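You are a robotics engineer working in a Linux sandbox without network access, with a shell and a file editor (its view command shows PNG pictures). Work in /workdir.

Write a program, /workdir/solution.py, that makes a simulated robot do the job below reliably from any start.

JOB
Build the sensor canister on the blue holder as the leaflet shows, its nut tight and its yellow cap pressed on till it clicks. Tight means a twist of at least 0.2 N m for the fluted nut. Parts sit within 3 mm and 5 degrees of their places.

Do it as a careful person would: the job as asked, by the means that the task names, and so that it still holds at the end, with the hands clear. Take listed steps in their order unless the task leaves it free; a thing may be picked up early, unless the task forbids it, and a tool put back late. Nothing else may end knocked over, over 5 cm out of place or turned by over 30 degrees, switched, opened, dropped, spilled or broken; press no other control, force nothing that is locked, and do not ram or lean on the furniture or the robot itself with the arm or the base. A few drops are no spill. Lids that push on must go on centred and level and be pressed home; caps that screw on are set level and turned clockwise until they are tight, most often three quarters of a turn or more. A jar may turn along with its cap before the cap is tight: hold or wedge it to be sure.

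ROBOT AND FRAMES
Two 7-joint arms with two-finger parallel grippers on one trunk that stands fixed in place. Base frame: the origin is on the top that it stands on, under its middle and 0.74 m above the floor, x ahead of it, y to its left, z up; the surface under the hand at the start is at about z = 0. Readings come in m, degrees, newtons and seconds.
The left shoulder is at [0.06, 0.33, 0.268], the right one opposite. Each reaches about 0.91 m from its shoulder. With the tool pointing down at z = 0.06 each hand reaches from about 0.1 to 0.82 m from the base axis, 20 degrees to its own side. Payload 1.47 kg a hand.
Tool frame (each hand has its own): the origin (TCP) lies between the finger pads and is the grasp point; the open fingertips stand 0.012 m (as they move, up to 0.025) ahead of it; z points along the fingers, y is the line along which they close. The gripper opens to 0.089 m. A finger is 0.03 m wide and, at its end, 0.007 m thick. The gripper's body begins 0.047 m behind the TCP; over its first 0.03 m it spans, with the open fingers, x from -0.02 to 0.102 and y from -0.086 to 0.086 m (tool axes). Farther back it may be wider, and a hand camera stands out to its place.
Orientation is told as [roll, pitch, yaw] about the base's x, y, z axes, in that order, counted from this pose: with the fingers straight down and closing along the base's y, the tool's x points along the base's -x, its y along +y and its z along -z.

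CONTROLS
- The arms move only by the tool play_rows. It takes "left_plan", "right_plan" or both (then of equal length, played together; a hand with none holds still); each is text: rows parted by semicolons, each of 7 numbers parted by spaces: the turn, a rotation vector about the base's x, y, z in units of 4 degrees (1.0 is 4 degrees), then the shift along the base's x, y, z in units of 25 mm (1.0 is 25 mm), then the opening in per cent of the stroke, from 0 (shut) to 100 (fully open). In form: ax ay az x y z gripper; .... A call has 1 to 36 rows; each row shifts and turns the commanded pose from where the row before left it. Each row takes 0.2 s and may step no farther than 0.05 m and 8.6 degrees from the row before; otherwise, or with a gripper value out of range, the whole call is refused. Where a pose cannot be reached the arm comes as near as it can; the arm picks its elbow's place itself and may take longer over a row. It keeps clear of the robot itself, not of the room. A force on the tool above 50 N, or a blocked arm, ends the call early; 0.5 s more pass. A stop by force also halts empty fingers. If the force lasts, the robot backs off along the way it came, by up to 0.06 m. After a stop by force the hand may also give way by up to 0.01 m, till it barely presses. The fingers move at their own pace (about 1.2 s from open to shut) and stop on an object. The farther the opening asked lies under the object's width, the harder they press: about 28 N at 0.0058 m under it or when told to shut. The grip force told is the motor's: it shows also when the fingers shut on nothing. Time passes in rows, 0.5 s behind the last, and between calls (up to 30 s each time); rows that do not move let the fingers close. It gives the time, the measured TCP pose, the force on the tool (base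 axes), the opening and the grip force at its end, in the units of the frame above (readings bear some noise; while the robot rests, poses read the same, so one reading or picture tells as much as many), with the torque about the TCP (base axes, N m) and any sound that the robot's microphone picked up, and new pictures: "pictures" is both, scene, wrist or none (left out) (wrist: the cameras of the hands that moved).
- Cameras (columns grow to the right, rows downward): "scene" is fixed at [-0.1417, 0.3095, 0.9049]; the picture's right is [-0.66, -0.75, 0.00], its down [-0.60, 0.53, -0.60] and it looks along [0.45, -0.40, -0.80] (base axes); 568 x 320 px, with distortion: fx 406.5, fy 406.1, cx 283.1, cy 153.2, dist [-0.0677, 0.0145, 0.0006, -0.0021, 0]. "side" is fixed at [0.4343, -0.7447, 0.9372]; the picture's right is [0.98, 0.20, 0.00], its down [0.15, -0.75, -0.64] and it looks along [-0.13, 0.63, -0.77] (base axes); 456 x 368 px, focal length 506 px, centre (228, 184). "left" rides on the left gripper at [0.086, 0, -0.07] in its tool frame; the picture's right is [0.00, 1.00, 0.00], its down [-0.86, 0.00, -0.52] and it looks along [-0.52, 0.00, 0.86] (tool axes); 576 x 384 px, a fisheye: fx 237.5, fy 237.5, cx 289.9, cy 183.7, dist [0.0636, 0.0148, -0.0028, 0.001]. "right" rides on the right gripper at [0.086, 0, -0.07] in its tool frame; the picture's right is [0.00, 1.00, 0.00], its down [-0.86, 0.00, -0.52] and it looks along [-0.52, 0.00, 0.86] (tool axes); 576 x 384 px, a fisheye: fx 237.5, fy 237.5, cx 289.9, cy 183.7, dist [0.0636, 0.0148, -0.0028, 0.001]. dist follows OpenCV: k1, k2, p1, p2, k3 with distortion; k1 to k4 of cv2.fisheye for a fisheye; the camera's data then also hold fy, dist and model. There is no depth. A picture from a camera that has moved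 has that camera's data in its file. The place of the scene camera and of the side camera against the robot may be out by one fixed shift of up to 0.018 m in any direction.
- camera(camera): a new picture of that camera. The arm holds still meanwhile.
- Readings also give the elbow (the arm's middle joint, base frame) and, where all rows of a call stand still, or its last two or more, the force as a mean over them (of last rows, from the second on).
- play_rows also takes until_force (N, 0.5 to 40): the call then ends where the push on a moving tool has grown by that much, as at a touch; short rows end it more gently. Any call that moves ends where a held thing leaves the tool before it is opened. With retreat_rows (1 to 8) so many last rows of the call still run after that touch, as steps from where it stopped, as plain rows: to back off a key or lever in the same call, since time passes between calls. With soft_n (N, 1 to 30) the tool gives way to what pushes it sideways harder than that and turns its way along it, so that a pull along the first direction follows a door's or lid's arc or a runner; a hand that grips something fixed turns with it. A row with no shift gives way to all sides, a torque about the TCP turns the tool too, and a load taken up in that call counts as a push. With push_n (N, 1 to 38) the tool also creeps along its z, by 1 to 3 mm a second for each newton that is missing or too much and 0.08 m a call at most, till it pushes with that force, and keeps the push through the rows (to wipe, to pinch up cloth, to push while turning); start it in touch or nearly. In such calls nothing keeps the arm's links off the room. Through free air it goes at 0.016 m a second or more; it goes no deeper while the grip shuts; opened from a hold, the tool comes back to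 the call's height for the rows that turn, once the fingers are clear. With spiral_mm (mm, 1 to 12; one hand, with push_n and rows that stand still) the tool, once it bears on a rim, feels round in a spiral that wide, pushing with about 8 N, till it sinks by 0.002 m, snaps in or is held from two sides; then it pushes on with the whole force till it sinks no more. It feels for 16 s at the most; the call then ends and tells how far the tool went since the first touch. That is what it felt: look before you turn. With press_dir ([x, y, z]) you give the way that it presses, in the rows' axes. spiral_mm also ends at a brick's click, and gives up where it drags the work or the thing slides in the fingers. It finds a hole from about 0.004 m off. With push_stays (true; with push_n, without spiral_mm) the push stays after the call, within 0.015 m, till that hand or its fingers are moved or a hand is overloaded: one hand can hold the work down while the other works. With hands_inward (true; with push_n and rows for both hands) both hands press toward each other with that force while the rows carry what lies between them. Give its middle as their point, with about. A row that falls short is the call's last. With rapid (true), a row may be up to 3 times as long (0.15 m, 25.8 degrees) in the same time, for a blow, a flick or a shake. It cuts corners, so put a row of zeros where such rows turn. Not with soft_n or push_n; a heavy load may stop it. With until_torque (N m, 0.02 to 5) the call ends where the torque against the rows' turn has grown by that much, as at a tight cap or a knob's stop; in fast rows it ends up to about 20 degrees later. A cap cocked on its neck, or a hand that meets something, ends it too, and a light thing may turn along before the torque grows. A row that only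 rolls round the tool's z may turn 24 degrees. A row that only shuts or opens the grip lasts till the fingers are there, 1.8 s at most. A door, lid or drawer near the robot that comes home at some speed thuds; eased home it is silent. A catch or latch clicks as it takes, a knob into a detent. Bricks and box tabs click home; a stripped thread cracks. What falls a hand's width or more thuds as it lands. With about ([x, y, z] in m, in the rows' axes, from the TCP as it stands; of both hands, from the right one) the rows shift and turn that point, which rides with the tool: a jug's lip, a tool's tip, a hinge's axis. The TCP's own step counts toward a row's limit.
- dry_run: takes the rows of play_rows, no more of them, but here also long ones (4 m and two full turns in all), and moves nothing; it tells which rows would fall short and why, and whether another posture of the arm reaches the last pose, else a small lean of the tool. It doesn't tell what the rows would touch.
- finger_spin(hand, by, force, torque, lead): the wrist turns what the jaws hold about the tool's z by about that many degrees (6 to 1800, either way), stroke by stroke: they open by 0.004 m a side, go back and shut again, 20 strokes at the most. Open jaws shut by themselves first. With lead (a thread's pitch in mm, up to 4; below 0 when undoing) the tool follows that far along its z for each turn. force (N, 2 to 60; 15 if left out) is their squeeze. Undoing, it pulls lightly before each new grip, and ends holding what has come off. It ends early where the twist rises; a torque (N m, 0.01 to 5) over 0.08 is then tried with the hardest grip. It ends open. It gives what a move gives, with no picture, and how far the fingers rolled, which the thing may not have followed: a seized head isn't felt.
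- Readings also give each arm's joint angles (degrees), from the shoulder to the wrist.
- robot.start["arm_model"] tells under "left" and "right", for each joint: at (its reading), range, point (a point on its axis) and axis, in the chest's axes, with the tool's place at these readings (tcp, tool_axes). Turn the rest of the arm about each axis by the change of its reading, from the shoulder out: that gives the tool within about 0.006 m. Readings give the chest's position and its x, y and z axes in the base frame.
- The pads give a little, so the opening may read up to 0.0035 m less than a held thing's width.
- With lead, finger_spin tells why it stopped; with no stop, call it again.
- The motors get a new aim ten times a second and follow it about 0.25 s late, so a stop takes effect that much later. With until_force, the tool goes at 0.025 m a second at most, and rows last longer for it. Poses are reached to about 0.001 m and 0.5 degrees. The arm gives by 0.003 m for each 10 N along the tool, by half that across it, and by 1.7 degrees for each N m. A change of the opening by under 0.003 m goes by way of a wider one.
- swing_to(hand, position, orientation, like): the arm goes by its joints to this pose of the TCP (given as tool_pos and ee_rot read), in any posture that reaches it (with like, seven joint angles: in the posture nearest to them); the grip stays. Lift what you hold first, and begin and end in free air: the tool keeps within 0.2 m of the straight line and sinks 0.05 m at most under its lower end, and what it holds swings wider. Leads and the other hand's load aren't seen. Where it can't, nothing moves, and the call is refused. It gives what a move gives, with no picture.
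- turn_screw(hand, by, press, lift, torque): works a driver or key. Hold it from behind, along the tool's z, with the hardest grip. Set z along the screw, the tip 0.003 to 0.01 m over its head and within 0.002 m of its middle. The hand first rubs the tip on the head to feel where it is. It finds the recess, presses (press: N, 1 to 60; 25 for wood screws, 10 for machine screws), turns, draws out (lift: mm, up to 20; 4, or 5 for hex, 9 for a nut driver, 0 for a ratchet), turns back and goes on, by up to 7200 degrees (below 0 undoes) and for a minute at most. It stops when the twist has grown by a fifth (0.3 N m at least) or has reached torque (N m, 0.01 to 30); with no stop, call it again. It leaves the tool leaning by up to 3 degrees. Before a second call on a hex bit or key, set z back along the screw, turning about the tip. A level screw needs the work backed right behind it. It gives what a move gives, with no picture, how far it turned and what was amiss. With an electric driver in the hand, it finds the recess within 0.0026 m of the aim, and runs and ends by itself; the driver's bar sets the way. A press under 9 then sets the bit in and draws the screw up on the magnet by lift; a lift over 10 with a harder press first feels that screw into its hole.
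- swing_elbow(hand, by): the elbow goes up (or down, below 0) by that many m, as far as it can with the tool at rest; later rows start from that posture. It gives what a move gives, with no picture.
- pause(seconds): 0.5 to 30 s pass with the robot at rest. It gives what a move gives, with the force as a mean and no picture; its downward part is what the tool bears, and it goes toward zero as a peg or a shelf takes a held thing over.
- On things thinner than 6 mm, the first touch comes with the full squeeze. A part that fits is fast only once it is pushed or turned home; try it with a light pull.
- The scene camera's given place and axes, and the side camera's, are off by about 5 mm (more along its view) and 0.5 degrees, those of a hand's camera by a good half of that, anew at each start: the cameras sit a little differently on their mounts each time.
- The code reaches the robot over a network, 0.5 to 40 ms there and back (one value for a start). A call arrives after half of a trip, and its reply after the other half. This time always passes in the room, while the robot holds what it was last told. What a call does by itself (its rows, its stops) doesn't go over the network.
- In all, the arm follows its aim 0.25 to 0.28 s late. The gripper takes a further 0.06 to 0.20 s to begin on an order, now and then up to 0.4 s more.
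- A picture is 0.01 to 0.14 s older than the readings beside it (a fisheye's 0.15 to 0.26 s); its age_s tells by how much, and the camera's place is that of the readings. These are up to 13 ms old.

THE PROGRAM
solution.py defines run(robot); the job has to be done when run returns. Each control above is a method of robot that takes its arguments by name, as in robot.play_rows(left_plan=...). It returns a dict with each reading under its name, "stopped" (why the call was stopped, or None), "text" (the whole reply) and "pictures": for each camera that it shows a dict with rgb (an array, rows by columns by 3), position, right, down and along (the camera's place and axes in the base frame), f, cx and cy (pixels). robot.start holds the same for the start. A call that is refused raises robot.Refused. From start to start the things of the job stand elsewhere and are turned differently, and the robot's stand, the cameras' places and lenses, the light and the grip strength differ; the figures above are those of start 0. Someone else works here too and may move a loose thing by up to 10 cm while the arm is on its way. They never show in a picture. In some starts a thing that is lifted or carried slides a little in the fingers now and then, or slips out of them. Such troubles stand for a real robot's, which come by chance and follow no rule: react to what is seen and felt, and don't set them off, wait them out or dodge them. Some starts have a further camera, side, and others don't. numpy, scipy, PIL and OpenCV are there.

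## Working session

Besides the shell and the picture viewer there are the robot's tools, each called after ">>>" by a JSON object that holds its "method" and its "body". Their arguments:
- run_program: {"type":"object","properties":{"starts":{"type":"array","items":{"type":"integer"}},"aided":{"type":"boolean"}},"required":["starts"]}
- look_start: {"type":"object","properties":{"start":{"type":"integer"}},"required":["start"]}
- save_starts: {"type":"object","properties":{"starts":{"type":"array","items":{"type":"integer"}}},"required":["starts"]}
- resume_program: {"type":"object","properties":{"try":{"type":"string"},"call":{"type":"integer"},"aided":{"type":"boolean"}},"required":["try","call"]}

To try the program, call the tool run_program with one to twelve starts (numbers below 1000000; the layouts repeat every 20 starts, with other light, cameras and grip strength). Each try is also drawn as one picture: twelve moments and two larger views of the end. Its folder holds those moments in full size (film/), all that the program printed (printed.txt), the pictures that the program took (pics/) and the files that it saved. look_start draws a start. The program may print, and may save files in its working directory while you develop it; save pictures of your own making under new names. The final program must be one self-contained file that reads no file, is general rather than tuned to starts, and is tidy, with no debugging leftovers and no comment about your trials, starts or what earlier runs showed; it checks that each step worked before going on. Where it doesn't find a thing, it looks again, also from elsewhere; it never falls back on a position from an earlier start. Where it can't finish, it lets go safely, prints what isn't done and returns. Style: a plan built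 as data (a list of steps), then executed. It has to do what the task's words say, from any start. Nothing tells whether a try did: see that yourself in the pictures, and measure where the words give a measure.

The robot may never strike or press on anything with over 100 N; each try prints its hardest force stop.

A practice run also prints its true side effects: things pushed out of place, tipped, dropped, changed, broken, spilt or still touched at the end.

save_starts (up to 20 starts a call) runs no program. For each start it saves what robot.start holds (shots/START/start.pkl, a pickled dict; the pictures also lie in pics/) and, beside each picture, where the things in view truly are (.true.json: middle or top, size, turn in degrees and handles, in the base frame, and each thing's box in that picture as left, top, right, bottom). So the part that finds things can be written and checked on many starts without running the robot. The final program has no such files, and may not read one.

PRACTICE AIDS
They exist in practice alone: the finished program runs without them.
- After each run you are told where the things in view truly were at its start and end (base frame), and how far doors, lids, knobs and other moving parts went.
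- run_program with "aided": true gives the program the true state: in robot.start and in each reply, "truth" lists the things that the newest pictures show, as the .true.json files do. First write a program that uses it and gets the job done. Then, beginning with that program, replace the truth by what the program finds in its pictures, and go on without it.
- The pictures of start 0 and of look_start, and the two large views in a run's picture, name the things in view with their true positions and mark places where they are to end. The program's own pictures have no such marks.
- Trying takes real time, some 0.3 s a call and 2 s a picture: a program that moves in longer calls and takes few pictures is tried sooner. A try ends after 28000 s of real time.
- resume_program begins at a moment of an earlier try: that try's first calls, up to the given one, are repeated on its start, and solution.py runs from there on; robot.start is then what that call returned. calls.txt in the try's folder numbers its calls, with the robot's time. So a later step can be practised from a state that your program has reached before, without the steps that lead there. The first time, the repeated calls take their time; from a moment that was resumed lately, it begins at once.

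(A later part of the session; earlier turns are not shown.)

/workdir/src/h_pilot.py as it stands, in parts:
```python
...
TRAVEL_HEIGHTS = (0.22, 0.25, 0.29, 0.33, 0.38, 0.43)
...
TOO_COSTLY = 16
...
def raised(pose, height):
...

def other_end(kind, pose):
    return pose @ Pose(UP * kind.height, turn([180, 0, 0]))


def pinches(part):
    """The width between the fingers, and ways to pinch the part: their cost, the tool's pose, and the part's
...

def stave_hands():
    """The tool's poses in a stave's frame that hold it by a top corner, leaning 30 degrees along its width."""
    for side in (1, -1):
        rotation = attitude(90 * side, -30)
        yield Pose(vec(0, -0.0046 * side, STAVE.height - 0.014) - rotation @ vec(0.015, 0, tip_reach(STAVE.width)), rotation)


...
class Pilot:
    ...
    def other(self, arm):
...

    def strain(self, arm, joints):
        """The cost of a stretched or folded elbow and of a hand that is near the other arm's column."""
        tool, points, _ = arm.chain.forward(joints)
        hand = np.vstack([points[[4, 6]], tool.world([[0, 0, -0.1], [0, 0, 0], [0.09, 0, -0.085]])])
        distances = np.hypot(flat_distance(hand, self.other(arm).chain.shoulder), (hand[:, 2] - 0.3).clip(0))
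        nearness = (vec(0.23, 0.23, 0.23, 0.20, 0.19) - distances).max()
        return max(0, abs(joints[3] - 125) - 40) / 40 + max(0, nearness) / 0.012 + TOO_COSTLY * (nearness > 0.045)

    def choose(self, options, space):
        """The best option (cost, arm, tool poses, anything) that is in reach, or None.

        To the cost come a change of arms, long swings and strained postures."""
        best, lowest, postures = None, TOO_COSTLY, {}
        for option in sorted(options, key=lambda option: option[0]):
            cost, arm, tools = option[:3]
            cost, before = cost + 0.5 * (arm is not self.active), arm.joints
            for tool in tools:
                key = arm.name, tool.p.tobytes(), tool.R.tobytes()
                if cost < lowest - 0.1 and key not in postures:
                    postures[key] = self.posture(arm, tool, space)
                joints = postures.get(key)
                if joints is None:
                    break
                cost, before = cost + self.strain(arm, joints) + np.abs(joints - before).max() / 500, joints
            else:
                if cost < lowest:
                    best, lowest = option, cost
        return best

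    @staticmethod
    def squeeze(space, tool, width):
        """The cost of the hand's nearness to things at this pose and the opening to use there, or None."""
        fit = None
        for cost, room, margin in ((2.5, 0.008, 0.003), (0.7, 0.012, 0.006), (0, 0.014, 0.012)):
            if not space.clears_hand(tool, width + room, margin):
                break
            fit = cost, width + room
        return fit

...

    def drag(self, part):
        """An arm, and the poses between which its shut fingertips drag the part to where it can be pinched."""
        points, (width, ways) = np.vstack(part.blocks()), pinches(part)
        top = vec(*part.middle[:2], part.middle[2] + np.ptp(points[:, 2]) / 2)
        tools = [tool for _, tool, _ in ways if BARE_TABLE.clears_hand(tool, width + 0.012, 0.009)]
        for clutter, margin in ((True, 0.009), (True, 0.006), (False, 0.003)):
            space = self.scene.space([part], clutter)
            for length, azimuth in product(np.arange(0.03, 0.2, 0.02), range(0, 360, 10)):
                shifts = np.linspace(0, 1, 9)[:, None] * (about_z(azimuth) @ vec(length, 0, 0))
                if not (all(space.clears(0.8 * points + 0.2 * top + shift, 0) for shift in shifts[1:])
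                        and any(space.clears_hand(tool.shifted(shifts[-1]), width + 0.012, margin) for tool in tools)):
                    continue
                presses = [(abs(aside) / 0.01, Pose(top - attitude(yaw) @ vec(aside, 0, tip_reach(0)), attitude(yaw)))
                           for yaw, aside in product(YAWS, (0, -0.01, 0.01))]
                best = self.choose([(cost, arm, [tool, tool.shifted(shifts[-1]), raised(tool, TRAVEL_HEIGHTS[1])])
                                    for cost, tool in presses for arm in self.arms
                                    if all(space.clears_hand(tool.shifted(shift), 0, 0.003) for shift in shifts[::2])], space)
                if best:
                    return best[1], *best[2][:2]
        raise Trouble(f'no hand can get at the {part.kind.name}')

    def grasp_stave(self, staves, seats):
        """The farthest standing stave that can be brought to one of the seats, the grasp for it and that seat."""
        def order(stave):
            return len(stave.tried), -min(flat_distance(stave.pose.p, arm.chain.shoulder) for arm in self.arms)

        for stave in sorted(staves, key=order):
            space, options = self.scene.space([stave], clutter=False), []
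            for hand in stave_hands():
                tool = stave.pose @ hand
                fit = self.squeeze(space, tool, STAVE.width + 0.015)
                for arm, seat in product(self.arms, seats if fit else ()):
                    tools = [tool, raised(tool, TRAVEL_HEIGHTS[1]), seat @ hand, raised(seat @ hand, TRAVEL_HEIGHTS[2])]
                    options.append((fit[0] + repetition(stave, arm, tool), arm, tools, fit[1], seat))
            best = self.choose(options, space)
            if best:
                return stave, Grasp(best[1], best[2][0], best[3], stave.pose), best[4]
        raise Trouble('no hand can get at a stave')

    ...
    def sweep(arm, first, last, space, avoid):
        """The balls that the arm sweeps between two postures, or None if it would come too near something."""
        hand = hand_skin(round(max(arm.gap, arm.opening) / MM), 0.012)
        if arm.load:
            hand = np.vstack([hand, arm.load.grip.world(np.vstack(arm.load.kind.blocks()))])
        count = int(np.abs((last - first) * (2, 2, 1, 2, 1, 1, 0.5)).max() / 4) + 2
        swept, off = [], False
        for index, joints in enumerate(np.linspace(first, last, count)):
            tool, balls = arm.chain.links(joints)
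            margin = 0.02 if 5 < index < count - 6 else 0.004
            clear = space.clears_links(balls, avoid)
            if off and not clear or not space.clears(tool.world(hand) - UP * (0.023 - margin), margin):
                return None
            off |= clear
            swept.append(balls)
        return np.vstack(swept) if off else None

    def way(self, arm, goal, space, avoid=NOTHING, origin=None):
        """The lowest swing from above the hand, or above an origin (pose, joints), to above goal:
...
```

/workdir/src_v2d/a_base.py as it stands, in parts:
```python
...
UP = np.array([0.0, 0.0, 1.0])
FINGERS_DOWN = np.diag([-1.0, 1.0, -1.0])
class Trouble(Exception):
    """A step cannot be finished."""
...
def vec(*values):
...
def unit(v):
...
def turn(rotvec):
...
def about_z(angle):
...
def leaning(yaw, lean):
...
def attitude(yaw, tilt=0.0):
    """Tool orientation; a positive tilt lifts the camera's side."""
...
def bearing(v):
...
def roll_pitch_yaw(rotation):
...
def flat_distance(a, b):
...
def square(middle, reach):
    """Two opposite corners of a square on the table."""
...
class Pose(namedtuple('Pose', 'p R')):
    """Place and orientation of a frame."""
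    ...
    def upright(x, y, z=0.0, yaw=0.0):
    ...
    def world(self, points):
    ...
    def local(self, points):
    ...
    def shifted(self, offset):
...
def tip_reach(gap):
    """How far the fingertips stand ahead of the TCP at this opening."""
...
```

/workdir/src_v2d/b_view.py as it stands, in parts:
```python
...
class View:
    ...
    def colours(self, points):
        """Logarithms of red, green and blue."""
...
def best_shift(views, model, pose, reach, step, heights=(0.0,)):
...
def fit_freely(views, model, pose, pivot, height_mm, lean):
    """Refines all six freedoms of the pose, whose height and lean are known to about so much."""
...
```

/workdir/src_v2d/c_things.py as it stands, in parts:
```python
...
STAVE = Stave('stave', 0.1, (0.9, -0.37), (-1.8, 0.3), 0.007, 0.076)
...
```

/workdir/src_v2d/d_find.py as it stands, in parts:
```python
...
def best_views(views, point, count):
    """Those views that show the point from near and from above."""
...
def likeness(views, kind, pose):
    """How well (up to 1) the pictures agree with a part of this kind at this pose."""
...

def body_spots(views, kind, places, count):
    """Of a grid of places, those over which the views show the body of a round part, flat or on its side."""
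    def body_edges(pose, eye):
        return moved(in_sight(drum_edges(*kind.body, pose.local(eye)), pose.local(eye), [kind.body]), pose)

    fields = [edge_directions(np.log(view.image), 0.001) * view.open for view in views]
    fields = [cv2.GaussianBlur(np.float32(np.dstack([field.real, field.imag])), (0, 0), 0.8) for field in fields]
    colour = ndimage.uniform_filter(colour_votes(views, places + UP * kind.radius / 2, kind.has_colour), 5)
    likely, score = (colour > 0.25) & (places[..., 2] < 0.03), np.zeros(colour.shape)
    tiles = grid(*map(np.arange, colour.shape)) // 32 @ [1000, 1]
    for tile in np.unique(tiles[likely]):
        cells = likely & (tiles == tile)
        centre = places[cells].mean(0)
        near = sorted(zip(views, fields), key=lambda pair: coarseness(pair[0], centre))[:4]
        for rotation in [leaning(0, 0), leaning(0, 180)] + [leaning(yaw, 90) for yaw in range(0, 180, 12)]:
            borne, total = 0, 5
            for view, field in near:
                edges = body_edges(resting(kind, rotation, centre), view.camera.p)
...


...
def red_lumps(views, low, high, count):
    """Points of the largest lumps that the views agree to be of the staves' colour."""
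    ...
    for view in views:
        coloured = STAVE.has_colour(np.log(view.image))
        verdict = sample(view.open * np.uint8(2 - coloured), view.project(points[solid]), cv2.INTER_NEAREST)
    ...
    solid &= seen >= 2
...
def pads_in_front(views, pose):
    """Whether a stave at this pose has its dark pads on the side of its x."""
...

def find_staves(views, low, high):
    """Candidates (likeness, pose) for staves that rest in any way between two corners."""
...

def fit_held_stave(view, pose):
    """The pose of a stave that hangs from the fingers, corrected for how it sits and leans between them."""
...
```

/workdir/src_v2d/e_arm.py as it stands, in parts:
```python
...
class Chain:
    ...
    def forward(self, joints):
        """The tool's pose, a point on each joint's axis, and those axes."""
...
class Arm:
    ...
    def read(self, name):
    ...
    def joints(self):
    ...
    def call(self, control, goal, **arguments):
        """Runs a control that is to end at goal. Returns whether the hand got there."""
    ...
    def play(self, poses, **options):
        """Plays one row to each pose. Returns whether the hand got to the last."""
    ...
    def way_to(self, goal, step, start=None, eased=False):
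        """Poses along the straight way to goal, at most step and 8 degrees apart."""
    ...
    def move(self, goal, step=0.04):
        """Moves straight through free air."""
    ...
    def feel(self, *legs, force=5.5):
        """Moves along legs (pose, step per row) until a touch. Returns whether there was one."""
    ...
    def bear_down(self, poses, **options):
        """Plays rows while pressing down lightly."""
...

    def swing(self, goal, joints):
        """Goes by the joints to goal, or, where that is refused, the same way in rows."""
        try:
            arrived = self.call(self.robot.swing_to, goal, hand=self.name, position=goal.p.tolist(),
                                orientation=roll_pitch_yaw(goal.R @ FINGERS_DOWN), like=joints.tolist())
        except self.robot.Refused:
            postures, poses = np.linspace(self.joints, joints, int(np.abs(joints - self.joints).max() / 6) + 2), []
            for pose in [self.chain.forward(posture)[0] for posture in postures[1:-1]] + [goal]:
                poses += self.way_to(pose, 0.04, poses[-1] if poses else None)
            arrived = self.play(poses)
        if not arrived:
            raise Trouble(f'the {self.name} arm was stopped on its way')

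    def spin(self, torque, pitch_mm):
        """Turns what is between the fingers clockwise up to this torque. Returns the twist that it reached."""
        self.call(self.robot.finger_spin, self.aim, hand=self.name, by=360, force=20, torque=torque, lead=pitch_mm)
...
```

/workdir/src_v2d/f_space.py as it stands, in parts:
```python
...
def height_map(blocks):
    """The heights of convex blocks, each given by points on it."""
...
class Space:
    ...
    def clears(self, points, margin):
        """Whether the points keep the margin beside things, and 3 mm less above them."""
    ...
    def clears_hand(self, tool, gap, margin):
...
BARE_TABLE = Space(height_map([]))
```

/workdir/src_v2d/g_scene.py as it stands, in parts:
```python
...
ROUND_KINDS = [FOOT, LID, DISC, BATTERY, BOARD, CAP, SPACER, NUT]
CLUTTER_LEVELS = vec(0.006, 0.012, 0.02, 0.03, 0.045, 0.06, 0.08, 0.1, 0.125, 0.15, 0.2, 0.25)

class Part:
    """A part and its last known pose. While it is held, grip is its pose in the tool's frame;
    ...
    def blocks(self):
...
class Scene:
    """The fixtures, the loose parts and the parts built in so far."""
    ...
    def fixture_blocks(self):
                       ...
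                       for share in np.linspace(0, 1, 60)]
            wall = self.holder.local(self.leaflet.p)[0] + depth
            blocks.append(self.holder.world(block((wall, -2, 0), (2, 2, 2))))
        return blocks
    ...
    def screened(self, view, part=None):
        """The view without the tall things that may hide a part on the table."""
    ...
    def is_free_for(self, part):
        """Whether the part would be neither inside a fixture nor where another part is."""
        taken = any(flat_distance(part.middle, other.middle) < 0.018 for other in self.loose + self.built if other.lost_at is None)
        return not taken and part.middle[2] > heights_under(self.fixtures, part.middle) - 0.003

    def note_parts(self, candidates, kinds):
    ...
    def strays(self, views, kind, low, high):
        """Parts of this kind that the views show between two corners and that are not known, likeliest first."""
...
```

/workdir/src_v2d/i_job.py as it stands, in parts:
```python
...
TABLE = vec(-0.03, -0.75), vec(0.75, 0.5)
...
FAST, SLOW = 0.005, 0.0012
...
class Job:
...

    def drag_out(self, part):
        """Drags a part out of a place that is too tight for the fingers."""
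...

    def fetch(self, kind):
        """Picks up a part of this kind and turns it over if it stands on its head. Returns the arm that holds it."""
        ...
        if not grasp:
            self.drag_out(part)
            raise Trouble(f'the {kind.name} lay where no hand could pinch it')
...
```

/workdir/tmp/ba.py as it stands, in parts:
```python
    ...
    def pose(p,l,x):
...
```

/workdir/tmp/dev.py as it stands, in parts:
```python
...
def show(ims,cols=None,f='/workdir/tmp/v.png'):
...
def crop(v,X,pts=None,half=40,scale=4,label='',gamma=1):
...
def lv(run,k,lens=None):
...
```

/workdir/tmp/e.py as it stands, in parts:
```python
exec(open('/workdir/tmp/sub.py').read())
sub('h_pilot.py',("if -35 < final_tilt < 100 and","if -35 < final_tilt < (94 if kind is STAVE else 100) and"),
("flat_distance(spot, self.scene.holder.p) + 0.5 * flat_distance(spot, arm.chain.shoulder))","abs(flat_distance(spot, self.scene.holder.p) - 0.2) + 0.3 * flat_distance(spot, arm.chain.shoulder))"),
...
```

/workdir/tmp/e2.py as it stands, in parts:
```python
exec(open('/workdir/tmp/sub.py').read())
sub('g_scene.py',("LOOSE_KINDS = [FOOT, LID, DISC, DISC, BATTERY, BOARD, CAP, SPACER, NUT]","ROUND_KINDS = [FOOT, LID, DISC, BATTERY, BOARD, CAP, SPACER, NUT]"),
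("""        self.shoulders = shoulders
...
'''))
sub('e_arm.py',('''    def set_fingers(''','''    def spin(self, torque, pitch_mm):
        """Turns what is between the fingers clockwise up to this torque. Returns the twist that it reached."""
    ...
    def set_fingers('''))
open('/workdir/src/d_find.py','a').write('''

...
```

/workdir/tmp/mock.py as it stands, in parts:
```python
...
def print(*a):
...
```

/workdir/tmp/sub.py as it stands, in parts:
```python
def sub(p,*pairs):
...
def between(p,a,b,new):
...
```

```bash
cd /workdir; cat > tmp/t6.py <<'E'
exec(open('/workdir/tmp/dev.py').read())
def cases(pat='026_*'):
    out=[]
    for d in sorted(glob.glob('/workdir/runs/'+pat)):
        run=os.path.basename(d); ks=[]; nround=0
        for l in open(d+'/log.txt'):
            if l.startswith('#'):
                k=int(l.split()[0][1:]); w=l.split()[4]
                if os.path.exists(f'{d}/v{k:03d}.pkl') and (w.endswith('looks_at') or w.endswith('look_round')) and 'search' in w and k not in ks: ks.append(k)
            if l.startswith('   STRAYS stave'):
                reach=int(l.split()[3])
                if reach>600: nround+=1
                if reach<600 or nround<=3: out.append((run,ks,reach))
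                ks=[]
    return out
def scene_of(v):
    sc=Scene([vec(.06,.33,.268),vec(.06,-.33,.268)]); d=v.d
    sc.holder,sc.rack,sc.leaflet=(Pose(*d[k]) for k in ('holder','rack','leaflet')); sc.built=v.built
    sc.loose=[p for p,l in zip(v.loose,d['lost']) if l is None]
    sc.fixtures=height_map(sc.fixture_blocks()); return sc
def setup(c):
    run,ks,reach=c; V=[lv(run,k) for k in ks]; sc=scene_of(V[0])
    lost=[l for l in V[0].d['lost'] if l is not None]
    region=TABLE if reach>600 else square(lost[-1],reach/1000)
    known=[p.middle for p in sc.loose+sc.built if p.kind is STAVE]
    T=[t for v in V for t in (v.T or []) if 'stave' in t['name'] and 'rack' not in t['name'] and min(np.linalg.norm(k-t['centre']) for k in known)>0.012]
    return V,sc,region,(T[-1] if T else None)
if __name__=='__main__':
  C=cases(); sel=list(map(int,sys.argv[1:])) or range(len(C)); bad=0
  for i in sel:
    V,sc,region,T=setup(C[i]); t0=time.time(); P=sc.strays(V,STAVE,*region)
    if P:
        p=P[0]; e=(p.middle-T['centre'])*1000 if T else vec(99,99,99); s=likeness(best_views([sc.screened(v) for v in V],p.middle,3),STAVE,p.pose)
        good=np.linalg.norm(e)<4 and abs(min(p.pose.lean,180-p.pose.lean)-min(T['tilt'],180-T['tilt']))<5
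        txt=f"s{s:.2f} err {e.round().astype(int)} lean {p.pose.lean:.0f}"
    else: good=False; txt='MISS'
    bad+=not good
    if not good or sys.argv[1:] or s<0.6: print(i,C[i][0][4:],C[i][1][0],C[i][2],txt,T and (T['centre'],T['tilt']),'t%.0f'%(time.time()-t0),flush=True)
  print('bad',bad,'of',len(sel))
E
time python tmp/t6.py
```

```text
4 start10 204 280 s0.49 err [ 2 -9 13] lean 46 ([0.46, -0.21, 0.004], 90) t2
36 start15 206 280 MISS ([0.511, -0.378, 0.012], 100) t3
37 start15 212 625 MISS ([0.511, -0.378, 0.012], 100) t3
38 start15 224 625 MISS ([0.511, -0.378, 0.012], 100) t3
39 start15 236 625 MISS ([0.511, -0.378, 0.012], 100) t3
42 start18 188 280 s0.32 err [ 3  1 10] lean 55 ([0.472, -0.095, 0.004], 90) t3
45 start18 220 65 s0.34 err [-11  18  -1] lean 90 ([0.463, -0.082, 0.004], 90) t2
47 start18 244 65 s0.34 err [-12  20  -1] lean 89 ([0.463, -0.082, 0.004], 90) t2
48 start18 260 280 s0.43 err [ 2 -3  4] lean 53 ([0.463, -0.082, 0.004], 90) t3
53 start18 362 65 s0.58 err [ 1 -2  5] lean 87 ([0.592, -0.194, 0.004], 90) t2
54 start18 373 280 s0.34 err [-5 15 27] lean 42 ([0.592, -0.194, 0.004], 90) t2
59 start18 416 65 s0.58 err [ 1 -3  5] lean 86 ([0.592, -0.194, 0.004], 90) t1
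60 start18 427 280 s0.31 err [-8 19 39] lean 38 ([0.592, -0.194, 0.004], 90) t3
61 start18 434 65 s0.47 err [-5  4 -1] lean 80 ([0.592, -0.194, 0.004], 90) t2
65 start18 470 65 s0.57 err [ 1 -3  4] lean 87 ([0.592, -0.194, 0.004], 90) t1
66 start18 481 280 MISS ([0.592, -0.194, 0.004], 90) t2
67 start18 487 625 s0.59 err [-2 -2 21] lean 73 ([0.592, -0.194, 0.004], 90) t3
68 start18 500 65 s0.55 err [ 1 -3  5] lean 86 ([0.592, -0.194, 0.004], 90) t2
69 start18 511 280 s0.37 err [-7 16 27] lean 48 ([0.592, -0.194, 0.004], 90) t3
bad 19 of 101
real	4m27.895s
user	4m16.523s
sys	0m13.559s
```

```bash
cd /workdir; cat > tmp/a3.py <<'E'
src=open('/workdir/tmp/t6.py').read().split("if __name__")[0]; exec(src)
C=cases(); ims=[]
for i in (36,45,53):
    V,sc,region,T=setup(C[i]); S=[sc.screened(v) for v in V]
    L=red_lumps(S,*region,5); print(i,[(len(l),(l.mean(0)*1000).round(),(np.ptp(l,axis=0)*1000).round()) for l in L])
    F=find_staves(S,*region); print([(round(s,2),(p.world(STAVE.middle)*1000).round(),round(p.lean),sc.is_free_for(Part(STAVE,p))) for s,p in F][:4])
    for v,s in zip(V,S):
        w=v.rgb.copy(); v.rgb=(w*(0.5+0.5*(s.open>0))[...,None]).astype(np.uint8)
        ims.append(crop(v,T['centre'],np.vstack(L[:1])[::3] if L else None,half=65,scale=2.4,label=str(i)))
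    ims+= [ims[-1]*0]*(3-len(V))
show(ims,3)
E
python tmp/a3.py
```

```text
36 [(923, array([ 504., -376.,   16.]), array([96., 45., 39.]))]
[(np.float64(0.82), array([ 511., -378.,   13.]), 79, False), (np.float64(0.82), array([ 511., -378.,   13.]), 79, False), (np.float64(0.82), array([ 511., -378.,   13.]), 79, False), (np.float64(0.82), array([ 511., -378.,   13.]), 79, False)]
45 [(495, array([447., -61.,  12.]), array([30., 51., 30.]))]
[(np.float64(0.34), array([452., -64.,   3.]), 90, np.True_), (np.float64(0.31), array([448., -57.,   3.]), 90, np.True_), (np.float64(0.34), array([451., -62.,   3.]), 89, np.True_), (np.float64(0.22), array([450., -56.,   1.]), 82, np.True_)]
53 [(2162, array([ 592., -193.,   23.]), array([78., 78., 63.]))]
[(np.float64(0.66), array([ 591., -195.,   12.]), 91, np.True_), (np.float64(0.66), array([ 593., -196.,    9.]), 87, np.True_), (np.float64(0.71), array([ 593., -196.,    9.]), 87, np.True_), (np.float64(0.35), array([ 587., -190.,   26.]), 85, np.True_)]
```

View /workdir/tmp/v.png

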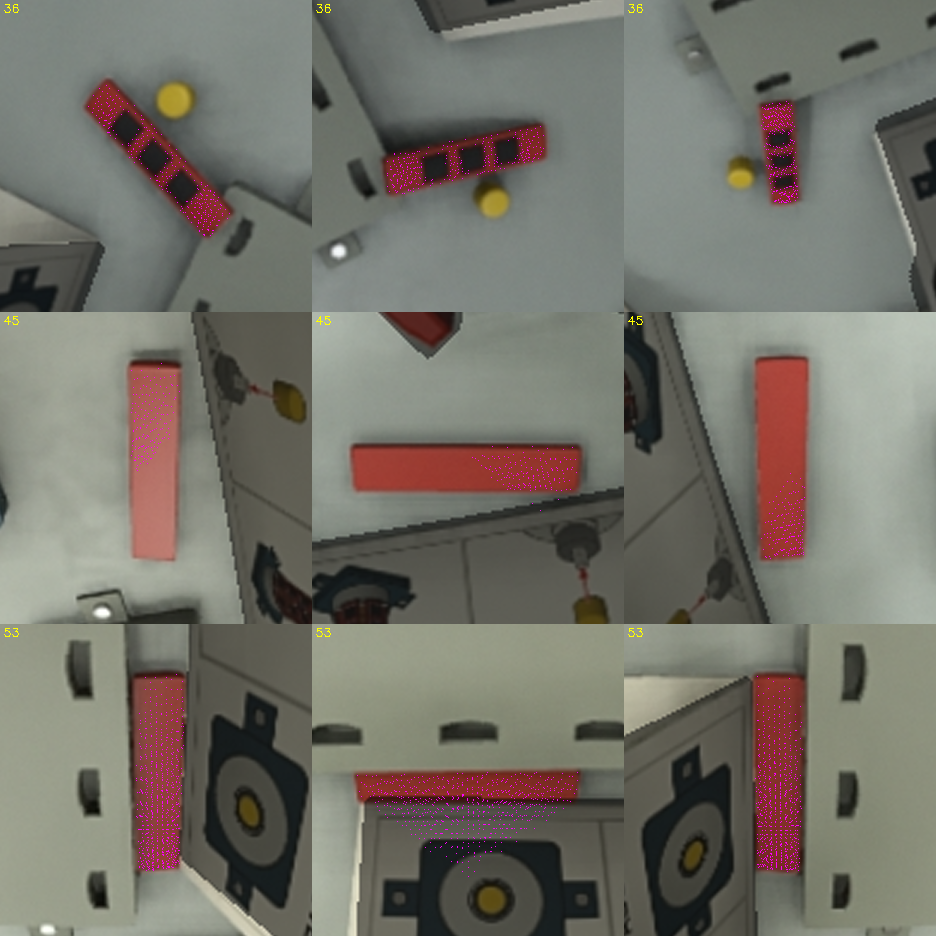

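```bash
cd /workdir; grep -n -A4 "def is_stave_red" src/*.py; grep -n -A22 "^def hand_boxes" src/*.py | cut -d- -f3- ; grep -n -A6 "^def best_shift" src/*.py | cut -d- -f3-; cat tmp/sub.py; cat tmp/mock_flip.py
```

```text
src/c_things.py:221:def is_stave_red(c):
src/c_things.py-222-    return (c[..., 0] - c[..., 1] > 0.35) & (c[..., 1] - c[..., 2] < 0.25)
src/a_base.py:133:def hand_boxes(gap):
    """The hand as boxes (lowest corner, highest corner) in the tool frame."""
    g, tip = gap / 2 / MM, tip_reach(gap) / MM
    elbow = 57 + 0.75 * g
    finger = [(-15, g, tip - 41, 15, g + 7, tip),
              (-9, g, tip - 41, 9, g + 14, tip - 10),
              (-11, g - 2, tip - 56, 11, g + 24, tip - 38),
              (-9, 0, -75, 9, (g + 24 + elbow) / 2, tip - 52),
              (-9, 0, -85, 9, elbow, tip - 62)]
    other = [(x0, -y1, z0, x1, -y0, z1) for x0, y0, z0, x1, y1, z1 in finger]
    body = [(-29, -55, -85, 29, 55, -47),
            (-38, -55, -155, 38, 55, -85),
            (-61, -18, -126, -30, 18, -79),
            (30, -12, -135, 85, 12, -90),
            (76, -16, -77, 103, 16, -64),
            (71, -16, -104, 113, 16, -77)]
    return np.array(finger + other + body).reshape(-1, 2, 3) * MM


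def box_corners(boxes):
    pick = grid(*[[0, 1]] * 3).reshape(8, 3)
    return boxes[:, :1] + pick * (boxes[:, 1:] - boxes[:, :1])
src/b_view.py:145:def best_shift(views, model, pose, reach, step, heights=(0.0,)):
    steps = np.arange(-reach, reach + step / 2, step)
    shifts = grid(steps, steps, heights).reshape(-1, 3)
    scores = match(views, model, pose, shifts)
    return pose.shifted(shifts[scores.argmax()]), scores.max()


def sub(p,*pairs):
    p='/workdir/src/'+p; s=open(p).read()
    for a,b in pairs:
        assert s.count(a)==1,(p,a,s.count(a)); s=s.replace(a,b)
    open(p,'w').write(s)
def between(p,a,b,new):
    p='/workdir/src/'+p; s=open(p).read(); i=s.index(a); j=s.index(b,i) if b else len(s)
    open(p,'w').write(s[:i]+new+s[j:])
def run(robot):
    job=Job(robot); survey(job); sc=job.scene; rng=np.random.default_rng(robot.n)
    sc.loose=[p for p in sc.loose if p.kind in (BOARD,LID,NUT,CAP)]; sc.built=[Part(FOOT,sc.holder.shifted(UP*.006))]
    get=lambda k:[p for p in sc.loose if p.kind is k][0]
    def attempt(f,*a):
        try: f(*a)
        except Trouble as t:
            robot.log.append(f'[{str(t)[-18:]}]')
            for arm in job.arms:
                if arm.load: sc.loose.remove(arm.load); arm.release()
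    def flip(k,*args): p=get(k); p.pose=other_end(k,p.pose); attempt(job.thread_on,k,*args)
    flip(BOARD,0.082)
    for k in range(6):
        for _ in range(100):
            R=about_z(rng.uniform(0,360))@turn([0,90,0])@about_z(rng.choice([0,180]))
            p=Part(STAVE,Pose(sc.rack.world(vec(rng.uniform(-.11,.11),rng.uniform(-.13,.13),0.0035+.018*(k==0)))-R@STAVE.middle,R))
            if sc.space().clears(np.vstack(p.blocks())+UP*.001,0.003) and (k or np.abs(sc.rack.local(p.middle))[:2].max()<.04): break
        sc.loose.append(p); n=len(robot.log); attempt(job.set_stave)
        if p.lost_at is not None:
            robot.log.append('D%s'%((sc.rack.R.T@(p.lost_at-p.middle))[:2]*1000).round()+str((sc.rack.local(p.middle)[:2]*1000).round())); p.pose=p.pose.shifted(p.lost_at-p.middle); p.lost_at=None; attempt(job.set_stave)
        if p in sc.loose: sc.loose.remove(p); robot.log.append(str((sc.rack.local(p.middle)[:2]*1000).round())+str(round(bearing(sc.rack.R.T@p.pose.R[:,2]))))
    flip(CAP,0.156)
    robot.log[:]=[l for l in robot.log if l[0] not in '~<>' and not l.isdigit()]
```

```bash
cd /workdir; cat > tmp/e1.py <<'E'
exec(open('/workdir/tmp/sub.py').read())
sub('g_scene.py',
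("wall = self.holder.local(self.leaflet.p)[0] + depth\n","wall = self.holder.local(self.leaflet.p)[0] + depth - WALL_CLEARANCE\n"),
("CLUTTER_LEVELS = ","WALL_CLEARANCE = 0.05\nCLUTTER_LEVELS = "),
("""        taken = any(flat_distance(part.middle, other.middle) < 0.018 for other in self.loose + self.built if other.lost_at is None)
""","""        taken = any(flat_distance(part.middle, other.middle) < 0.018 for other in self.loose + self.built
                    if other.lost_at is None and (other.kind is STAVE or part.kind is not STAVE))
"""))
between('e_arm.py',"    def swing(self","    def spin(",'''    def swing(self, goal, joints):
        """Goes by the joints to goal; where that is refused, in shorter swings, and at last in rows."""
        try:
            arrived = self.call(self.robot.swing_to, goal, hand=self.name, position=goal.p.tolist(),
                                orientation=roll_pitch_yaw(goal.R @ FINGERS_DOWN), like=joints.tolist())
        except self.robot.Refused:
            if np.abs(joints - self.joints).max() > 45:
                halfway = (self.joints + joints) / 2
                self.swing(self.chain.forward(halfway)[0], halfway)
                return self.swing(goal, joints)
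            arrived = self.play(self.way_to(goal, 0.04))
        if not arrived:
            raise Trouble(f'the {self.name} arm was stopped on its way')

''')
between('h_pilot.py',"    def strain(","    def choose(",'''    def nearness(self, arm, joints):
        """By how much the hand is nearer to the other arm's column than it is free to be."""
        tool, points, _ = arm.chain.forward(joints)
        hand = np.vstack([points[[4, 6]], tool.world([[0, 0, -0.1], [0, 0, 0], [0.09, 0, -0.085]])])
        distances = np.hypot(flat_distance(hand, self.other(arm).chain.shoulder), (hand[:, 2] - 0.3).clip(0))
        return max(0, (vec(0.23, 0.23, 0.23, 0.20, 0.19) - distances).max())

    def strain(self, arm, joints):
        """The cost of a stretched or folded elbow and of a hand that is near the other arm's column."""
        nearness = self.nearness(arm, joints)
        return max(0, abs(joints[3] - 125) - 40) / 40 + nearness / 0.012 + TOO_COSTLY * (nearness > 0.045)

''')
sub('h_pilot.py',
("""    @staticmethod
    def sweep(arm, first""","""    def sweep(self, arm, first"""),
("""        swept, off = [], False
""","""        swept, off, nearest = [], False, max(self.nearness(arm, first), self.nearness(arm, last)) + 0.015
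"""),
("""            if off and not clear or not space.clears(tool.world(hand) - UP * (0.023 - margin), margin):
""","""            if (off and not clear or self.nearness(arm, joints) > nearest
                    or not space.clears(tool.world(hand) - UP * (0.023 - margin), margin)):
"""),
('''def stave_hands():''','''def strokes(part, shift):
    """Ways for the shut fingertips to shift a part, from behind or else by its top: cost, first and last pose."""
    points, ahead = np.vstack(part.blocks()), unit(shift)
    rear = ((part.middle - points) @ ahead).max()
    behind = vec(*part.middle[:2], points[:, 2].min() + 0.003) - ahead * (rear + 0.02)
    top = part.middle + UP * (np.ptp(points[:, 2]) / 2 - 0.004)
    for (cost, point, run_up), swivel, tilt in product(((0, behind, 0.012), (3, top, 0)), range(0, 360, 30), (0, -24, 24, -44, 44)):
        rotation = attitude(bearing(shift) + swivel, tilt)
        tool = Pose(point - rotation @ vec(-0.015 * np.sign(tilt), 0, tip_reach(0)), rotation)
        yield cost + abs(tilt) / 24 + bool(swivel % 90), tool, tool.shifted(shift + ahead * run_up)


def stave_hands():'''))
between('h_pilot.py',"    def drag(self","    def grasp_stave(",'''    def shove(self, part):
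        """An arm, and the poses between which its shut fingertips move the part to where it can be pinched."""
        points, (width, ways) = np.vstack(part.blocks()), pinches(part)
        core = 0.8 * points + 0.2 * (part.middle + UP * np.ptp(points[:, 2]) / 2)
        tools = [tool for _, tool, _ in ways if BARE_TABLE.clears_hand(tool, width + 0.012, 0.009)]
        for clutter, margin in ((True, 0.009), (True, 0.006), (False, 0.003)):
            space = self.scene.space([part], clutter)
            for length, azimuth in product(np.arange(0.03, 0.2, 0.02), range(0, 360, 10)):
                shift = about_z(bearing(part.pose.R[:, 2]) + azimuth) @ vec(length, 0, 0)
                if not (all(space.clears(core + share * shift, 0) for share in np.linspace(0.1, 1, 9))
                        and any(space.clears_hand(tool.shifted(shift), width + 0.012, margin) for tool in tools)):
                    continue
                best = self.choose([(cost, arm, [first, last, raised(first, TRAVEL_HEIGHTS[1])])
                                    for cost, first, last in strokes(part, shift)
                                    if all(space.clears_hand(Pose(p, first.R), 0, 0.003) for p in np.linspace(first.p, last.p, 9))
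                                    for arm in self.arms], space)
                if best:
                    return best[1], *best[2][:2]
        raise Trouble(f'no hand can get at the {part.kind.name}')

''')
between('i_job.py',"    def drag_out(","    def fetch(",'''    def shove_out(self, part):
        """Shoves a part out of a place that is too tight for the fingers."""
        part.lost_at = part.middle
        arm, first, last = self.pilot.shove(part)
        shift = last.p - first.p
        self.pilot.reach(arm, first.shifted(UP * 0.025), 0.0)
        if arm.feel((first.shifted(-UP * 0.002), 0.002), force=4):
            arm.bear_down(arm.way_to(arm.aim.shifted(shift), 0.006))
        else:
            arm.feel((arm.aim.shifted(shift), FAST))
        part.lost_at = part.middle + shift
        arm.move(raised(arm.aim.shifted(-0.004 * unit(shift)), TRAVEL_HEIGHTS[0]))

''')
sub('i_job.py',("self.drag_out(part)","self.shove_out(part)"))
between('d_find.py',"def find_staves(","def fit_held_stave(",'''def stave_trials(views, lump):
    """Poses (with their ratings) for a stave that lies along a lump, turned about its length in every way."""
    middle = lump.mean(0)
    axis = np.linalg.svd(lump - middle, full_matrices=False)[2][0]
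    along = leaning(bearing(axis), np.degrees(np.arccos(axis[2])))
    return [best_shift(views, STAVE.edges, Pose(middle - rotation @ STAVE.middle, rotation), 0.006, 0.002,
                       np.arange(-0.012, 0.0061, 0.002))
            for roll in range(0, 360, 15) for rotation in [along @ about_z(roll)]]


def find_staves(views, low, high):
    """Candidates (likeness, pose) for staves that rest in any way between two corners."""
    found = []
    for lump in red_lumps(views, low, high, 5):
        middle, (levels, sizes) = lump.mean(0), np.unique(lump[:, 2], return_counts=True)
        near = best_views(views, middle, 3)
        for points in (lump, lump[lump[:, 2] == levels[sizes.argmax()]]):
            for pose, _ in sorted(stave_trials(near, points), key=lambda trial: -trial[1])[:3]:
                pose = fit_freely(near, STAVE.edges, pose, pose.world(STAVE.middle), 5, 10)
                if not pads_in_front(near, pose):
                    pose = fit_freely(near, STAVE.edges, pose @ Pose.upright(0, 0, 0, 180), pose.world(STAVE.middle), 5, 10)
                pose = other_end(STAVE, pose) if pose.lean > 90 else pose
                found.append((likeness(near, STAVE, pose), pose))
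    return found


''')
sub('h_pilot.py',('''def other_end(kind, pose):
    return pose @ Pose(UP * kind.height, turn([180, 0, 0]))


''',''))
sub('d_find.py',('''def body_spots(''','''def other_end(kind, pose):
    return pose @ Pose(UP * kind.height, turn([180, 0, 0]))


def body_spots('''))
E
python tmp/e1.py; cat > tmp/a4.py <<'E'
src=open('/workdir/tmp/t6.py').read().split("if __name__")[0]; exec(src)
C=cases(); lo=[]
for i in (45,47,4):
    V,sc,region,T=setup(C[i])
    c=np.array(T['centre']); d=about_z(T['yaw']+90)@vec(1,0,0)
    for v in V:
        col=v.colours(c+np.linspace(-.045,.045,7)[:,None]*d+UP*.003); print(i,(col[:,0]-col[:,1]).round(2),(col[:,1]-col[:,2]).round(2))
E
python tmp/a4.py; grep -n "is_stave_red" src/*.py | cut -c1-150
```

```text
45 [0.42 0.43 0.44 0.46 0.5  0.52 0.55] [-0.   -0.01 -0.02 -0.01  0.    0.02  0.02]
45 [0.83 0.85 0.87 0.87 0.9  0.9  0.91] [0.06 0.07 0.07 0.08 0.08 0.08 0.09]
45 [0.84 0.83 0.87 0.88 0.9  0.91 0.87] [0.06 0.08 0.08 0.08 0.09 0.1  0.1 ]
47 [0.45 0.44 0.44 0.45 0.49 0.52 0.58] [-0.   -0.01 -0.    0.01  0.01  0.    0.02]
47 [0.83 0.84 0.86 0.87 0.89 0.91 0.91] [0.06 0.06 0.08 0.08 0.08 0.08 0.1 ]
47 [0.83 0.83 0.87 0.88 0.89 0.91 0.91] [0.07 0.07 0.07 0.08 0.11 0.1  0.09]
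4 [0.88 0.9  0.9  0.9  0.86 0.88 0.88] [0.06 0.06 0.06 0.07 0.05 0.08 0.07]
4 [0.71 0.74 0.72 0.72 0.73 0.74 0.76] [0.04 0.04 0.03 0.02 0.03 0.03 0.02]
4 [0.92 0.96 0.98 0.97 0.98 0.97 0.93] [0.09 0.09 0.09 0.1  0.09 0.08 0.1 ]
src/c_things.py:221:def is_stave_red(c):
src/d_find.py:78:    middle, _ = coloured_patch(views, is_stave_red, 0.09, 0.15)
```

```bash
cd /workdir; cat src/c_things.py | sed -n 1,175p
```

```text
# ---------------------------------------------------------------- what things look like

BEVEL = 0.0008
HOLDER_HALF = vec(0.040, 0.045)
HOLDER_TOP = 0.0138


def block(low, high):
    return box_corners(np.array([[low, high]], float))[0]


def drum(radius, bottom, top):
    return np.vstack([circle(radius, z, 24).points for z in (bottom, top)])


def holder_edges(pose, eye):
    """The holder's outline: top edges on the far sides, bottom edges on the near ones."""
    x, y = HOLDER_HALF
    sides = [((x, -0.033), (x, 0.033), 20), ((0.030, y), (0.016, y), 6), ((-0.016, y), (-0.030, y), 6)]
    local_eye, edges = pose.local(eye), []
    for sign in (1, -1):
        for a, b, count in sides:
            a, b = sign * vec(*a), sign * vec(*b)
            near = (local_eye[:2] - a) @ vec(b[1] - a[1], a[0] - b[0]) > 0
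            z = BEVEL if near else HOLDER_TOP
            edges.append(line([*a, z], [*b, z], count, 0.4 if near else 1.0))
    return moved(join(*edges), pose)


def drum_edges(radius, bottom, top, eye):
    """Edges of a cylinder along z as seen from eye: its outline, and the near rim where that stands apart."""
    rim = circle(radius - BEVEL / 4, 0, 36 if radius > 0.005 else 12)
    sight = eye - rim.points - UP * (bottom + top) / 2
    side_pixels = 237 * (top - bottom) * (sight * rim.points)[:, :2].sum(1) / radius / (sight ** 2).sum(1)
    near, apart, edges = side_pixels > 0, side_pixels > 4, []
    for z, inward in ((bottom, 1), (top, -1)):
        if (z - eye[2]) * inward > 0:
            edges.append(Edges(rim.points + UP * z, rim.tangents, np.where(near, 0.7 * apart, 1.0)))
        else:
            edges.append(Edges(rim.points + UP * (z + inward * BEVEL), rim.tangents, near * (0.15 + 0.35 * apart)))
    if side_pixels.max() > 8:
        opening = np.degrees(np.arccos(radius / np.hypot(*eye[:2])))
        for angle in bearing(eye) + vec(-opening, opening):
            foot = about_z(angle) @ vec(radius, 0, 0)
            edges.append(line(foot + UP * (bottom + 0.002), foot + UP * (top - 0.002), 2 + int((top - bottom) / 0.006)))
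    return join(*edges)


def in_sight(edges, eye, drums):
    """Those edges that none of the drums hides from eye."""
    rays = edges.points[:, None] + unit(eye - edges.points)[:, None] * np.geomspace(0.0015, 0.06, 14)[:, None]
    radial, z, seen = np.hypot(rays[..., 0], rays[..., 1]), rays[..., 2], edges.weights > 0
    for radius, bottom, top in drums:
        seen &= ~((radial < radius - BEVEL) & (z > bottom + BEVEL / 2) & (z < top - BEVEL / 2)).any(1)
    return Edges(*(field[seen] for field in edges))


class Coloured:
    """The test for a part's colour: its tint (warm, green) and its range of brightness against the table's."""

    def has_colour(self, c):
        warm, green = c[..., 0] - c[..., 2], c[..., 1] - (c[..., 0] + c[..., 2]) / 2
        slack = 0.13 + 0.35 * np.hypot(*self.tint)
        low, high = self.brightness
        return ((np.hypot(warm - self.tint[0], 1.6 * (green - self.tint[1])) < slack)
                & (low < c.mean(-1)) & (c.mean(-1) < high))


class Round(Coloured, namedtuple('Round', 'name drums tint brightness width pinch under', defaults=[None])):
    """A round part: its drums (radius, bottom, top) from below, its colour, and its width at the height where
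    the fingertips pinch it. If its ends differ, fingertips that come from its underside pinch it up to under."""

    @property
    def body(self):
        return max(self.drums)

    @property
    def radius(self):
        return self.body[0]

    @property
    def height(self):
        return self.drums[-1][2]

    @property
    def middle(self):
        return UP * np.mean(self.body[1:])

    def upside_down(self):
        """The part as the fingers find it when it stands on its head."""
        radius, bottom, _ = self.body
        return self._replace(drums=[(radius, 0, self.height - bottom)], width=2 * radius, pinch=self.height - self.under)

    def marks(self, eye):
        """Edges on the end that faces eye."""
        if eye[2] > 0:
            return circle(BORE, self.height, 16, float(self is not CAP))
        return join(circle(BORE, 0, 16), circle(self.radius - 0.0025, 0, 36, float(self is LID)))

    def edges(self, pose, eye):
        eye = pose.local(eye)
        edges = join(self.marks(eye), *(drum_edges(*size, eye) for size in self.drums))
        return moved(in_sight(edges, eye, self.drums), pose)

    def blocks(self):
        return [drum(*size) for size in self.drums]

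    def face(self):
        """Points at which the part shows its colour."""
        radius, _, top = self.drums[-1]
        return circle((radius + BORE) / 2, top, 16).points

    def rests(self):
        """Orientations in which the part may come to rest."""
        ends = (0, 180) if self.under else (0,)
        return ([leaning(0, lean) for lean in ends] + [leaning(yaw, 90) for yaw in range(0, 180 * len(ends), 12)]
                + [leaning(yaw, lean + 20) for lean in ends for yaw in range(0, 360, 30)])


class Foot(Round):
    """The foot: a hexagonal boss, a drum with six slots, the first on its x axis, and the rod."""

    def marks(self, eye):
        arc = circle(0.030, FOOT_TOP, 60)
        slot = join(line([0.0214, -0.009, FOOT_TOP], [0.0214, 0.009, FOOT_TOP], 5),
                    Edges(*(field[[-3, -1, 1, 3]] for field in arc)),
                    *(line([0.0235, y, FOOT_TOP], [0.026, y, FOOT_TOP], 2) for y in (-0.0118, 0.0118)))
        sixth = slot if eye[2] > FOOT_TOP else line([0.015, -0.006, 0], [0.015, 0.006, 0], 4, float(eye[2] < 0))
        return join(*(moved(sixth, Pose.upright(0, 0, 0, yaw)) for yaw in range(0, 360, 60)))

    def blocks(self):
        return [drum(0.0175, 0, 0.008), drum(*self.body)] + [
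            drum(ROD_RADIUS, z, min(z + 0.02, ROD_LENGTH)) for z in np.arange(FOOT_TOP, ROD_LENGTH, 0.02)]

    def face(self):
        return circle(0.013, FOOT_TOP, 16).points

    def rests(self):
        return ([about_z(yaw) for yaw in range(0, 60, 10)]
                + [leaning(yaw, lean) for lean in (15, 90, 103) for yaw in range(0, 360, 6)])


class Stave(Coloured, namedtuple('Stave', 'name height tint brightness width pinch')):
    """A stave: its origin is at its lower end and its pads face its x."""

    def edges(self, pose, eye, sunk=0.0):
        """Its outline and the creases at its ends, but for so much of its lower end."""
        eye, corners = pose.local(eye), np.c_[STAVE_SECTION, np.zeros(len(STAVE_SECTION))]
        following, edges = np.roll(corners, -1, 0), []
        facing = np.cross(eye - corners, following - corners)[:, 2] > 0
        ends = [(self.height, eye[2] > self.height)] + [(0, eye[2] < 0)] * (not sunk)
        for a, b, seen, seen_before in zip(corners, following, facing, np.roll(facing, 1)):
            count = 2 + int(np.linalg.norm(b - a) / 0.007)
            edges += [line(0.8 * a + 0.2 * b + UP * z, 0.2 * a + 0.8 * b + UP * z, count, 0.3 if seen == end_seen else 1)
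                      for z, end_seen in ends if seen or end_seen]
            if seen != seen_before:
                edges.append(line(a + UP * (sunk + 0.005), a + UP * (self.height - 0.005), 10))
        return moved(join(*edges), pose)

    def blocks(self):
        half = vec(self.width, STAVE_WIDTH, 0) / 2
        return [block(UP * z - half, UP * (z + 0.02) + half) for z in np.arange(5) * 0.02]

    def face(self):
        return grid([0.0], [-0.005, 0, 0.005], [0.087, 0.091, 0.095]).reshape(-1, 3)

    @property
    def middle(self):
        return UP * self.height / 2


BORE, FOOT_TOP, ROD_RADIUS, ROD_LENGTH = 0.0045, 0.028, 0.004, 0.157
FOOT = Foot('foot', [(0.033, 0.008, FOOT_TOP), (ROD_RADIUS, FOOT_TOP, ROD_LENGTH)], (0, 0), (-0.5, 1.0), 0.008, 0.105)
```

```bash
cd /workdir; sed -n 175,222p src/c_things.py | cut -c1-170
```

```text
FOOT = Foot('foot', [(0.033, 0.008, FOOT_TOP), (ROD_RADIUS, FOOT_TOP, ROD_LENGTH)], (0, 0), (-0.5, 1.0), 0.008, 0.105)
DISC = Round('ballast disc', [(0.018, 0, 0.012)], (1.15, 0.33), (-1.2, 0.5), 0.036, 0.002)
SPACER = Round('spacer', [(0.012, 0, 0.010)], (0.05, 0), (-0.15, 1.0), 0.024, 0.002)
BATTERY = Round('battery', [(0.018, 0, 0.014)], (-0.8, -0.07), (-1.2, 0.3), 0.036, 0.002)
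BOARD = Round('logger board', [(0.019, 0, 0.003), (0.012, 0.003, 0.012)], (-0.1, 0.37), (-1.3, 0), 0.024, 0.0045, 0.006)
LID = Round('lid', [(0.033, 0, 0.010), (0.014, 0.010, 0.023)], (0, 0), (-0.5, 1.0), 0.028, 0.0125, 0.011)
NUT = Round('nut', [(0.009, 0, 0.004), (0.0128, 0.004, 0.016)], (0, 0), (-1.8, -0.3), 0.0256, 0.002, 0.0095)
CAP = Round('cap', [(0.009, 0, 0.016)], (0.85, 0.28), (-0.9, 0.5), 0.018, 0.002, 0.007)
STAVE = Stave('stave', 0.1, (0.9, -0.37), (-1.8, 0.3), 0.007, 0.076)

STAVE_WIDTH = 0.021
STAVE_PADS = grid([0.0], [-0.002, 0.002], [0.028, 0.05, 0.072]).reshape(-1, 3)
STAVE_SECTION = vec((-3.5, -10.4), (1.5, -10.4), (3.3, 0), (1.5, 10.4), (-3.5, 10.4)) * MM
RACK_PLACES = grid([-0.03, 0.03], [-0.055, 0, 0.055], [0.004]).reshape(-1, 3)
RACK_BLOCKS = [block((-0.049, -0.081, 0), (0.049, 0.081, 0.018)), block((-0.013, -0.104, 0), (0.013, 0.104, 0.008))]
HOLDER_BLOCKS = [block((-0.040, -0.045, 0), (0.040, 0.045, 0.014)), block((-0.012, -0.067, 0), (0.012, 0.067, 0.008))]
LEAFLET_WIDTH, LEAFLET_SLOPE = 0.42, vec(0.1855, 0, 0.265)


def rack_slots(rack):
    return [rack @ Pose.upright(*place, 180) for place in RACK_PLACES]


def rack_edges(pose, eye):
    return join(*(STAVE.edges(slot, eye, 0.02) for slot in rack_slots(pose)))


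def leaflet_edges(pose, eye):
    """The sheet's outline; its origin is the middle of its lower edge and it leans along its x."""
    side = vec(0, LEAFLET_WIDTH / 2, 0)
    return moved(join(line(-0.95 * side, 0.95 * side, 30),
                      *(line(s * side, s * side + LEAFLET_SLOPE, 20) for s in (1, -1))), pose)


def finger_edges(tool, eye):
    """Outline of the fully open fingers, as the hand's own camera sees it."""
    strokes = [((12, 45.05, 12.2), (-11, 45.6, 12.2), 10), ((-15, 44.7, 7), (-15, 44.7, -21), 12),
               ((15, 48, 10.1), (15, 51, 10.1), 5), ((15, 52.05, 8), (15, 52.05, 1), 5)]
    return moved(join(*(line(vec(*a) * (MM, s * MM, MM), vec(*b) * (MM, s * MM, MM), count)
                        for a, b, count in strokes for s in (1, -1))), tool)


def is_holder_blue(c):
    return (c[..., 2] - c[..., 0] > 0.15) & (c[..., 2] - c[..., 1] < 0.35) & (c[..., 0] < -0.15)


def is_stave_red(c):
    return (c[..., 0] - c[..., 1] > 0.35) & (c[..., 1] - c[..., 2] < 0.25)
```

```bash
cd /workdir; cat > tmp/e2.py <<'E'
exec(open('/workdir/tmp/sub.py').read())
sub('c_things.py',
('''class Coloured:
    """The test for a part's colour: its tint (warm, green) and its range of brightness against the table's."""

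    def has_colour(self, c):
        warm, green = c[..., 0] - c[..., 2], c[..., 1] - (c[..., 0] + c[..., 2]) / 2
        slack = 0.13 + 0.35 * np.hypot(*self.tint)
        low, high = self.brightness
        return ((np.hypot(warm - self.tint[0], 1.6 * (green - self.tint[1])) < slack)
                & (low < c.mean(-1)) & (c.mean(-1) < high))


class Round(Coloured, namedtuple''','class Round(namedtuple'),
('''    """A round part: its drums (radius, bottom, top) from below, its colour, and its width at the height where
    the fingertips pinch it. If its ends differ, fingertips that come from its underside pinch it up to under."""
''','''    """A round part: its drums (radius, bottom, top) from below, its tint (warm, green), its range of brightness
    against the table's, and its width at the height where the fingertips pinch it. If its ends differ,
    fingertips that come from its underside pinch it up to under."""
'''),
('''    def upside_down(self):''','''    def has_colour(self, c):
        warm, green = c[..., 0] - c[..., 2], c[..., 1] - (c[..., 0] + c[..., 2]) / 2
        slack = 0.13 + 0.35 * np.hypot(*self.tint)
        low, high = self.brightness
        return ((np.hypot(warm - self.tint[0], 1.6 * (green - self.tint[1])) < slack)
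                & (low < c.mean(-1)) & (c.mean(-1) < high))

    def upside_down(self):'''),
("class Stave(Coloured, namedtuple('Stave', 'name height tint brightness width pinch')):","class Stave(namedtuple('Stave', 'name height width pinch')):"),
('''its pads face its x."""

''','''its pads face its x."""

    @staticmethod
    def has_colour(c):
        return (c[..., 0] - c[..., 1] > 0.32) & (np.abs(c[..., 1] - c[..., 2]) < 0.3) & (c[..., 0] > -1.2)

'''),
("Stave('stave', 0.1, (0.9, -0.37), (-1.8, 0.3), 0.007, 0.076)","Stave('stave', 0.1, 0.007, 0.076)"),
('''

def is_stave_red(c):
    return (c[..., 0] - c[..., 1] > 0.35) & (c[..., 1] - c[..., 2] < 0.25)
''',''))
sub('d_find.py',('is_stave_red','STAVE.has_colour'))
E
python tmp/e2.py; (python tmp/t6.py $(seq 0 49) > tmp/o1.txt &  python tmp/t6.py $(seq 50 100) > tmp/o2.txt; wait); cat tmp/o1.txt tmp/o2.txt | awk '{s=substr($5,2)+0} s<0.7 || /bad/ || /MISS/' | cut -c1-120
```

```text
13 start10 347 65 s0.68 err [0 0 0] lean 8 ([0.348, -0.31, 0.054], 172) t4
bad 0 of 50
53 start18 362 65 s0.65 err [0 0 0] lean 89 ([0.592, -0.194, 0.004], 90) t3
54 start18 373 280 s0.67 err [0 1 0] lean 90 ([0.592, -0.194, 0.004], 90) t4
59 start18 416 65 s0.63 err [-1 -1  1] lean 88 ([0.592, -0.194, 0.004], 90) t3
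65 start18 470 65 s0.66 err [-1 -1  0] lean 90 ([0.592, -0.194, 0.004], 90) t3
66 start18 481 280 s0.65 err [0 0 0] lean 90 ([0.592, -0.194, 0.004], 90) t4
67 start18 487 625 s0.65 err [1 2 4] lean 85 ([0.592, -0.194, 0.004], 90) t4
68 start18 500 65 s0.61 err [-1 -1  1] lean 88 ([0.592, -0.194, 0.004], 90) t3
69 start18 511 280 s0.64 err [ 0  1 -1] lean 89 ([0.592, -0.194, 0.004], 90) t3
bad 1 of 51
```

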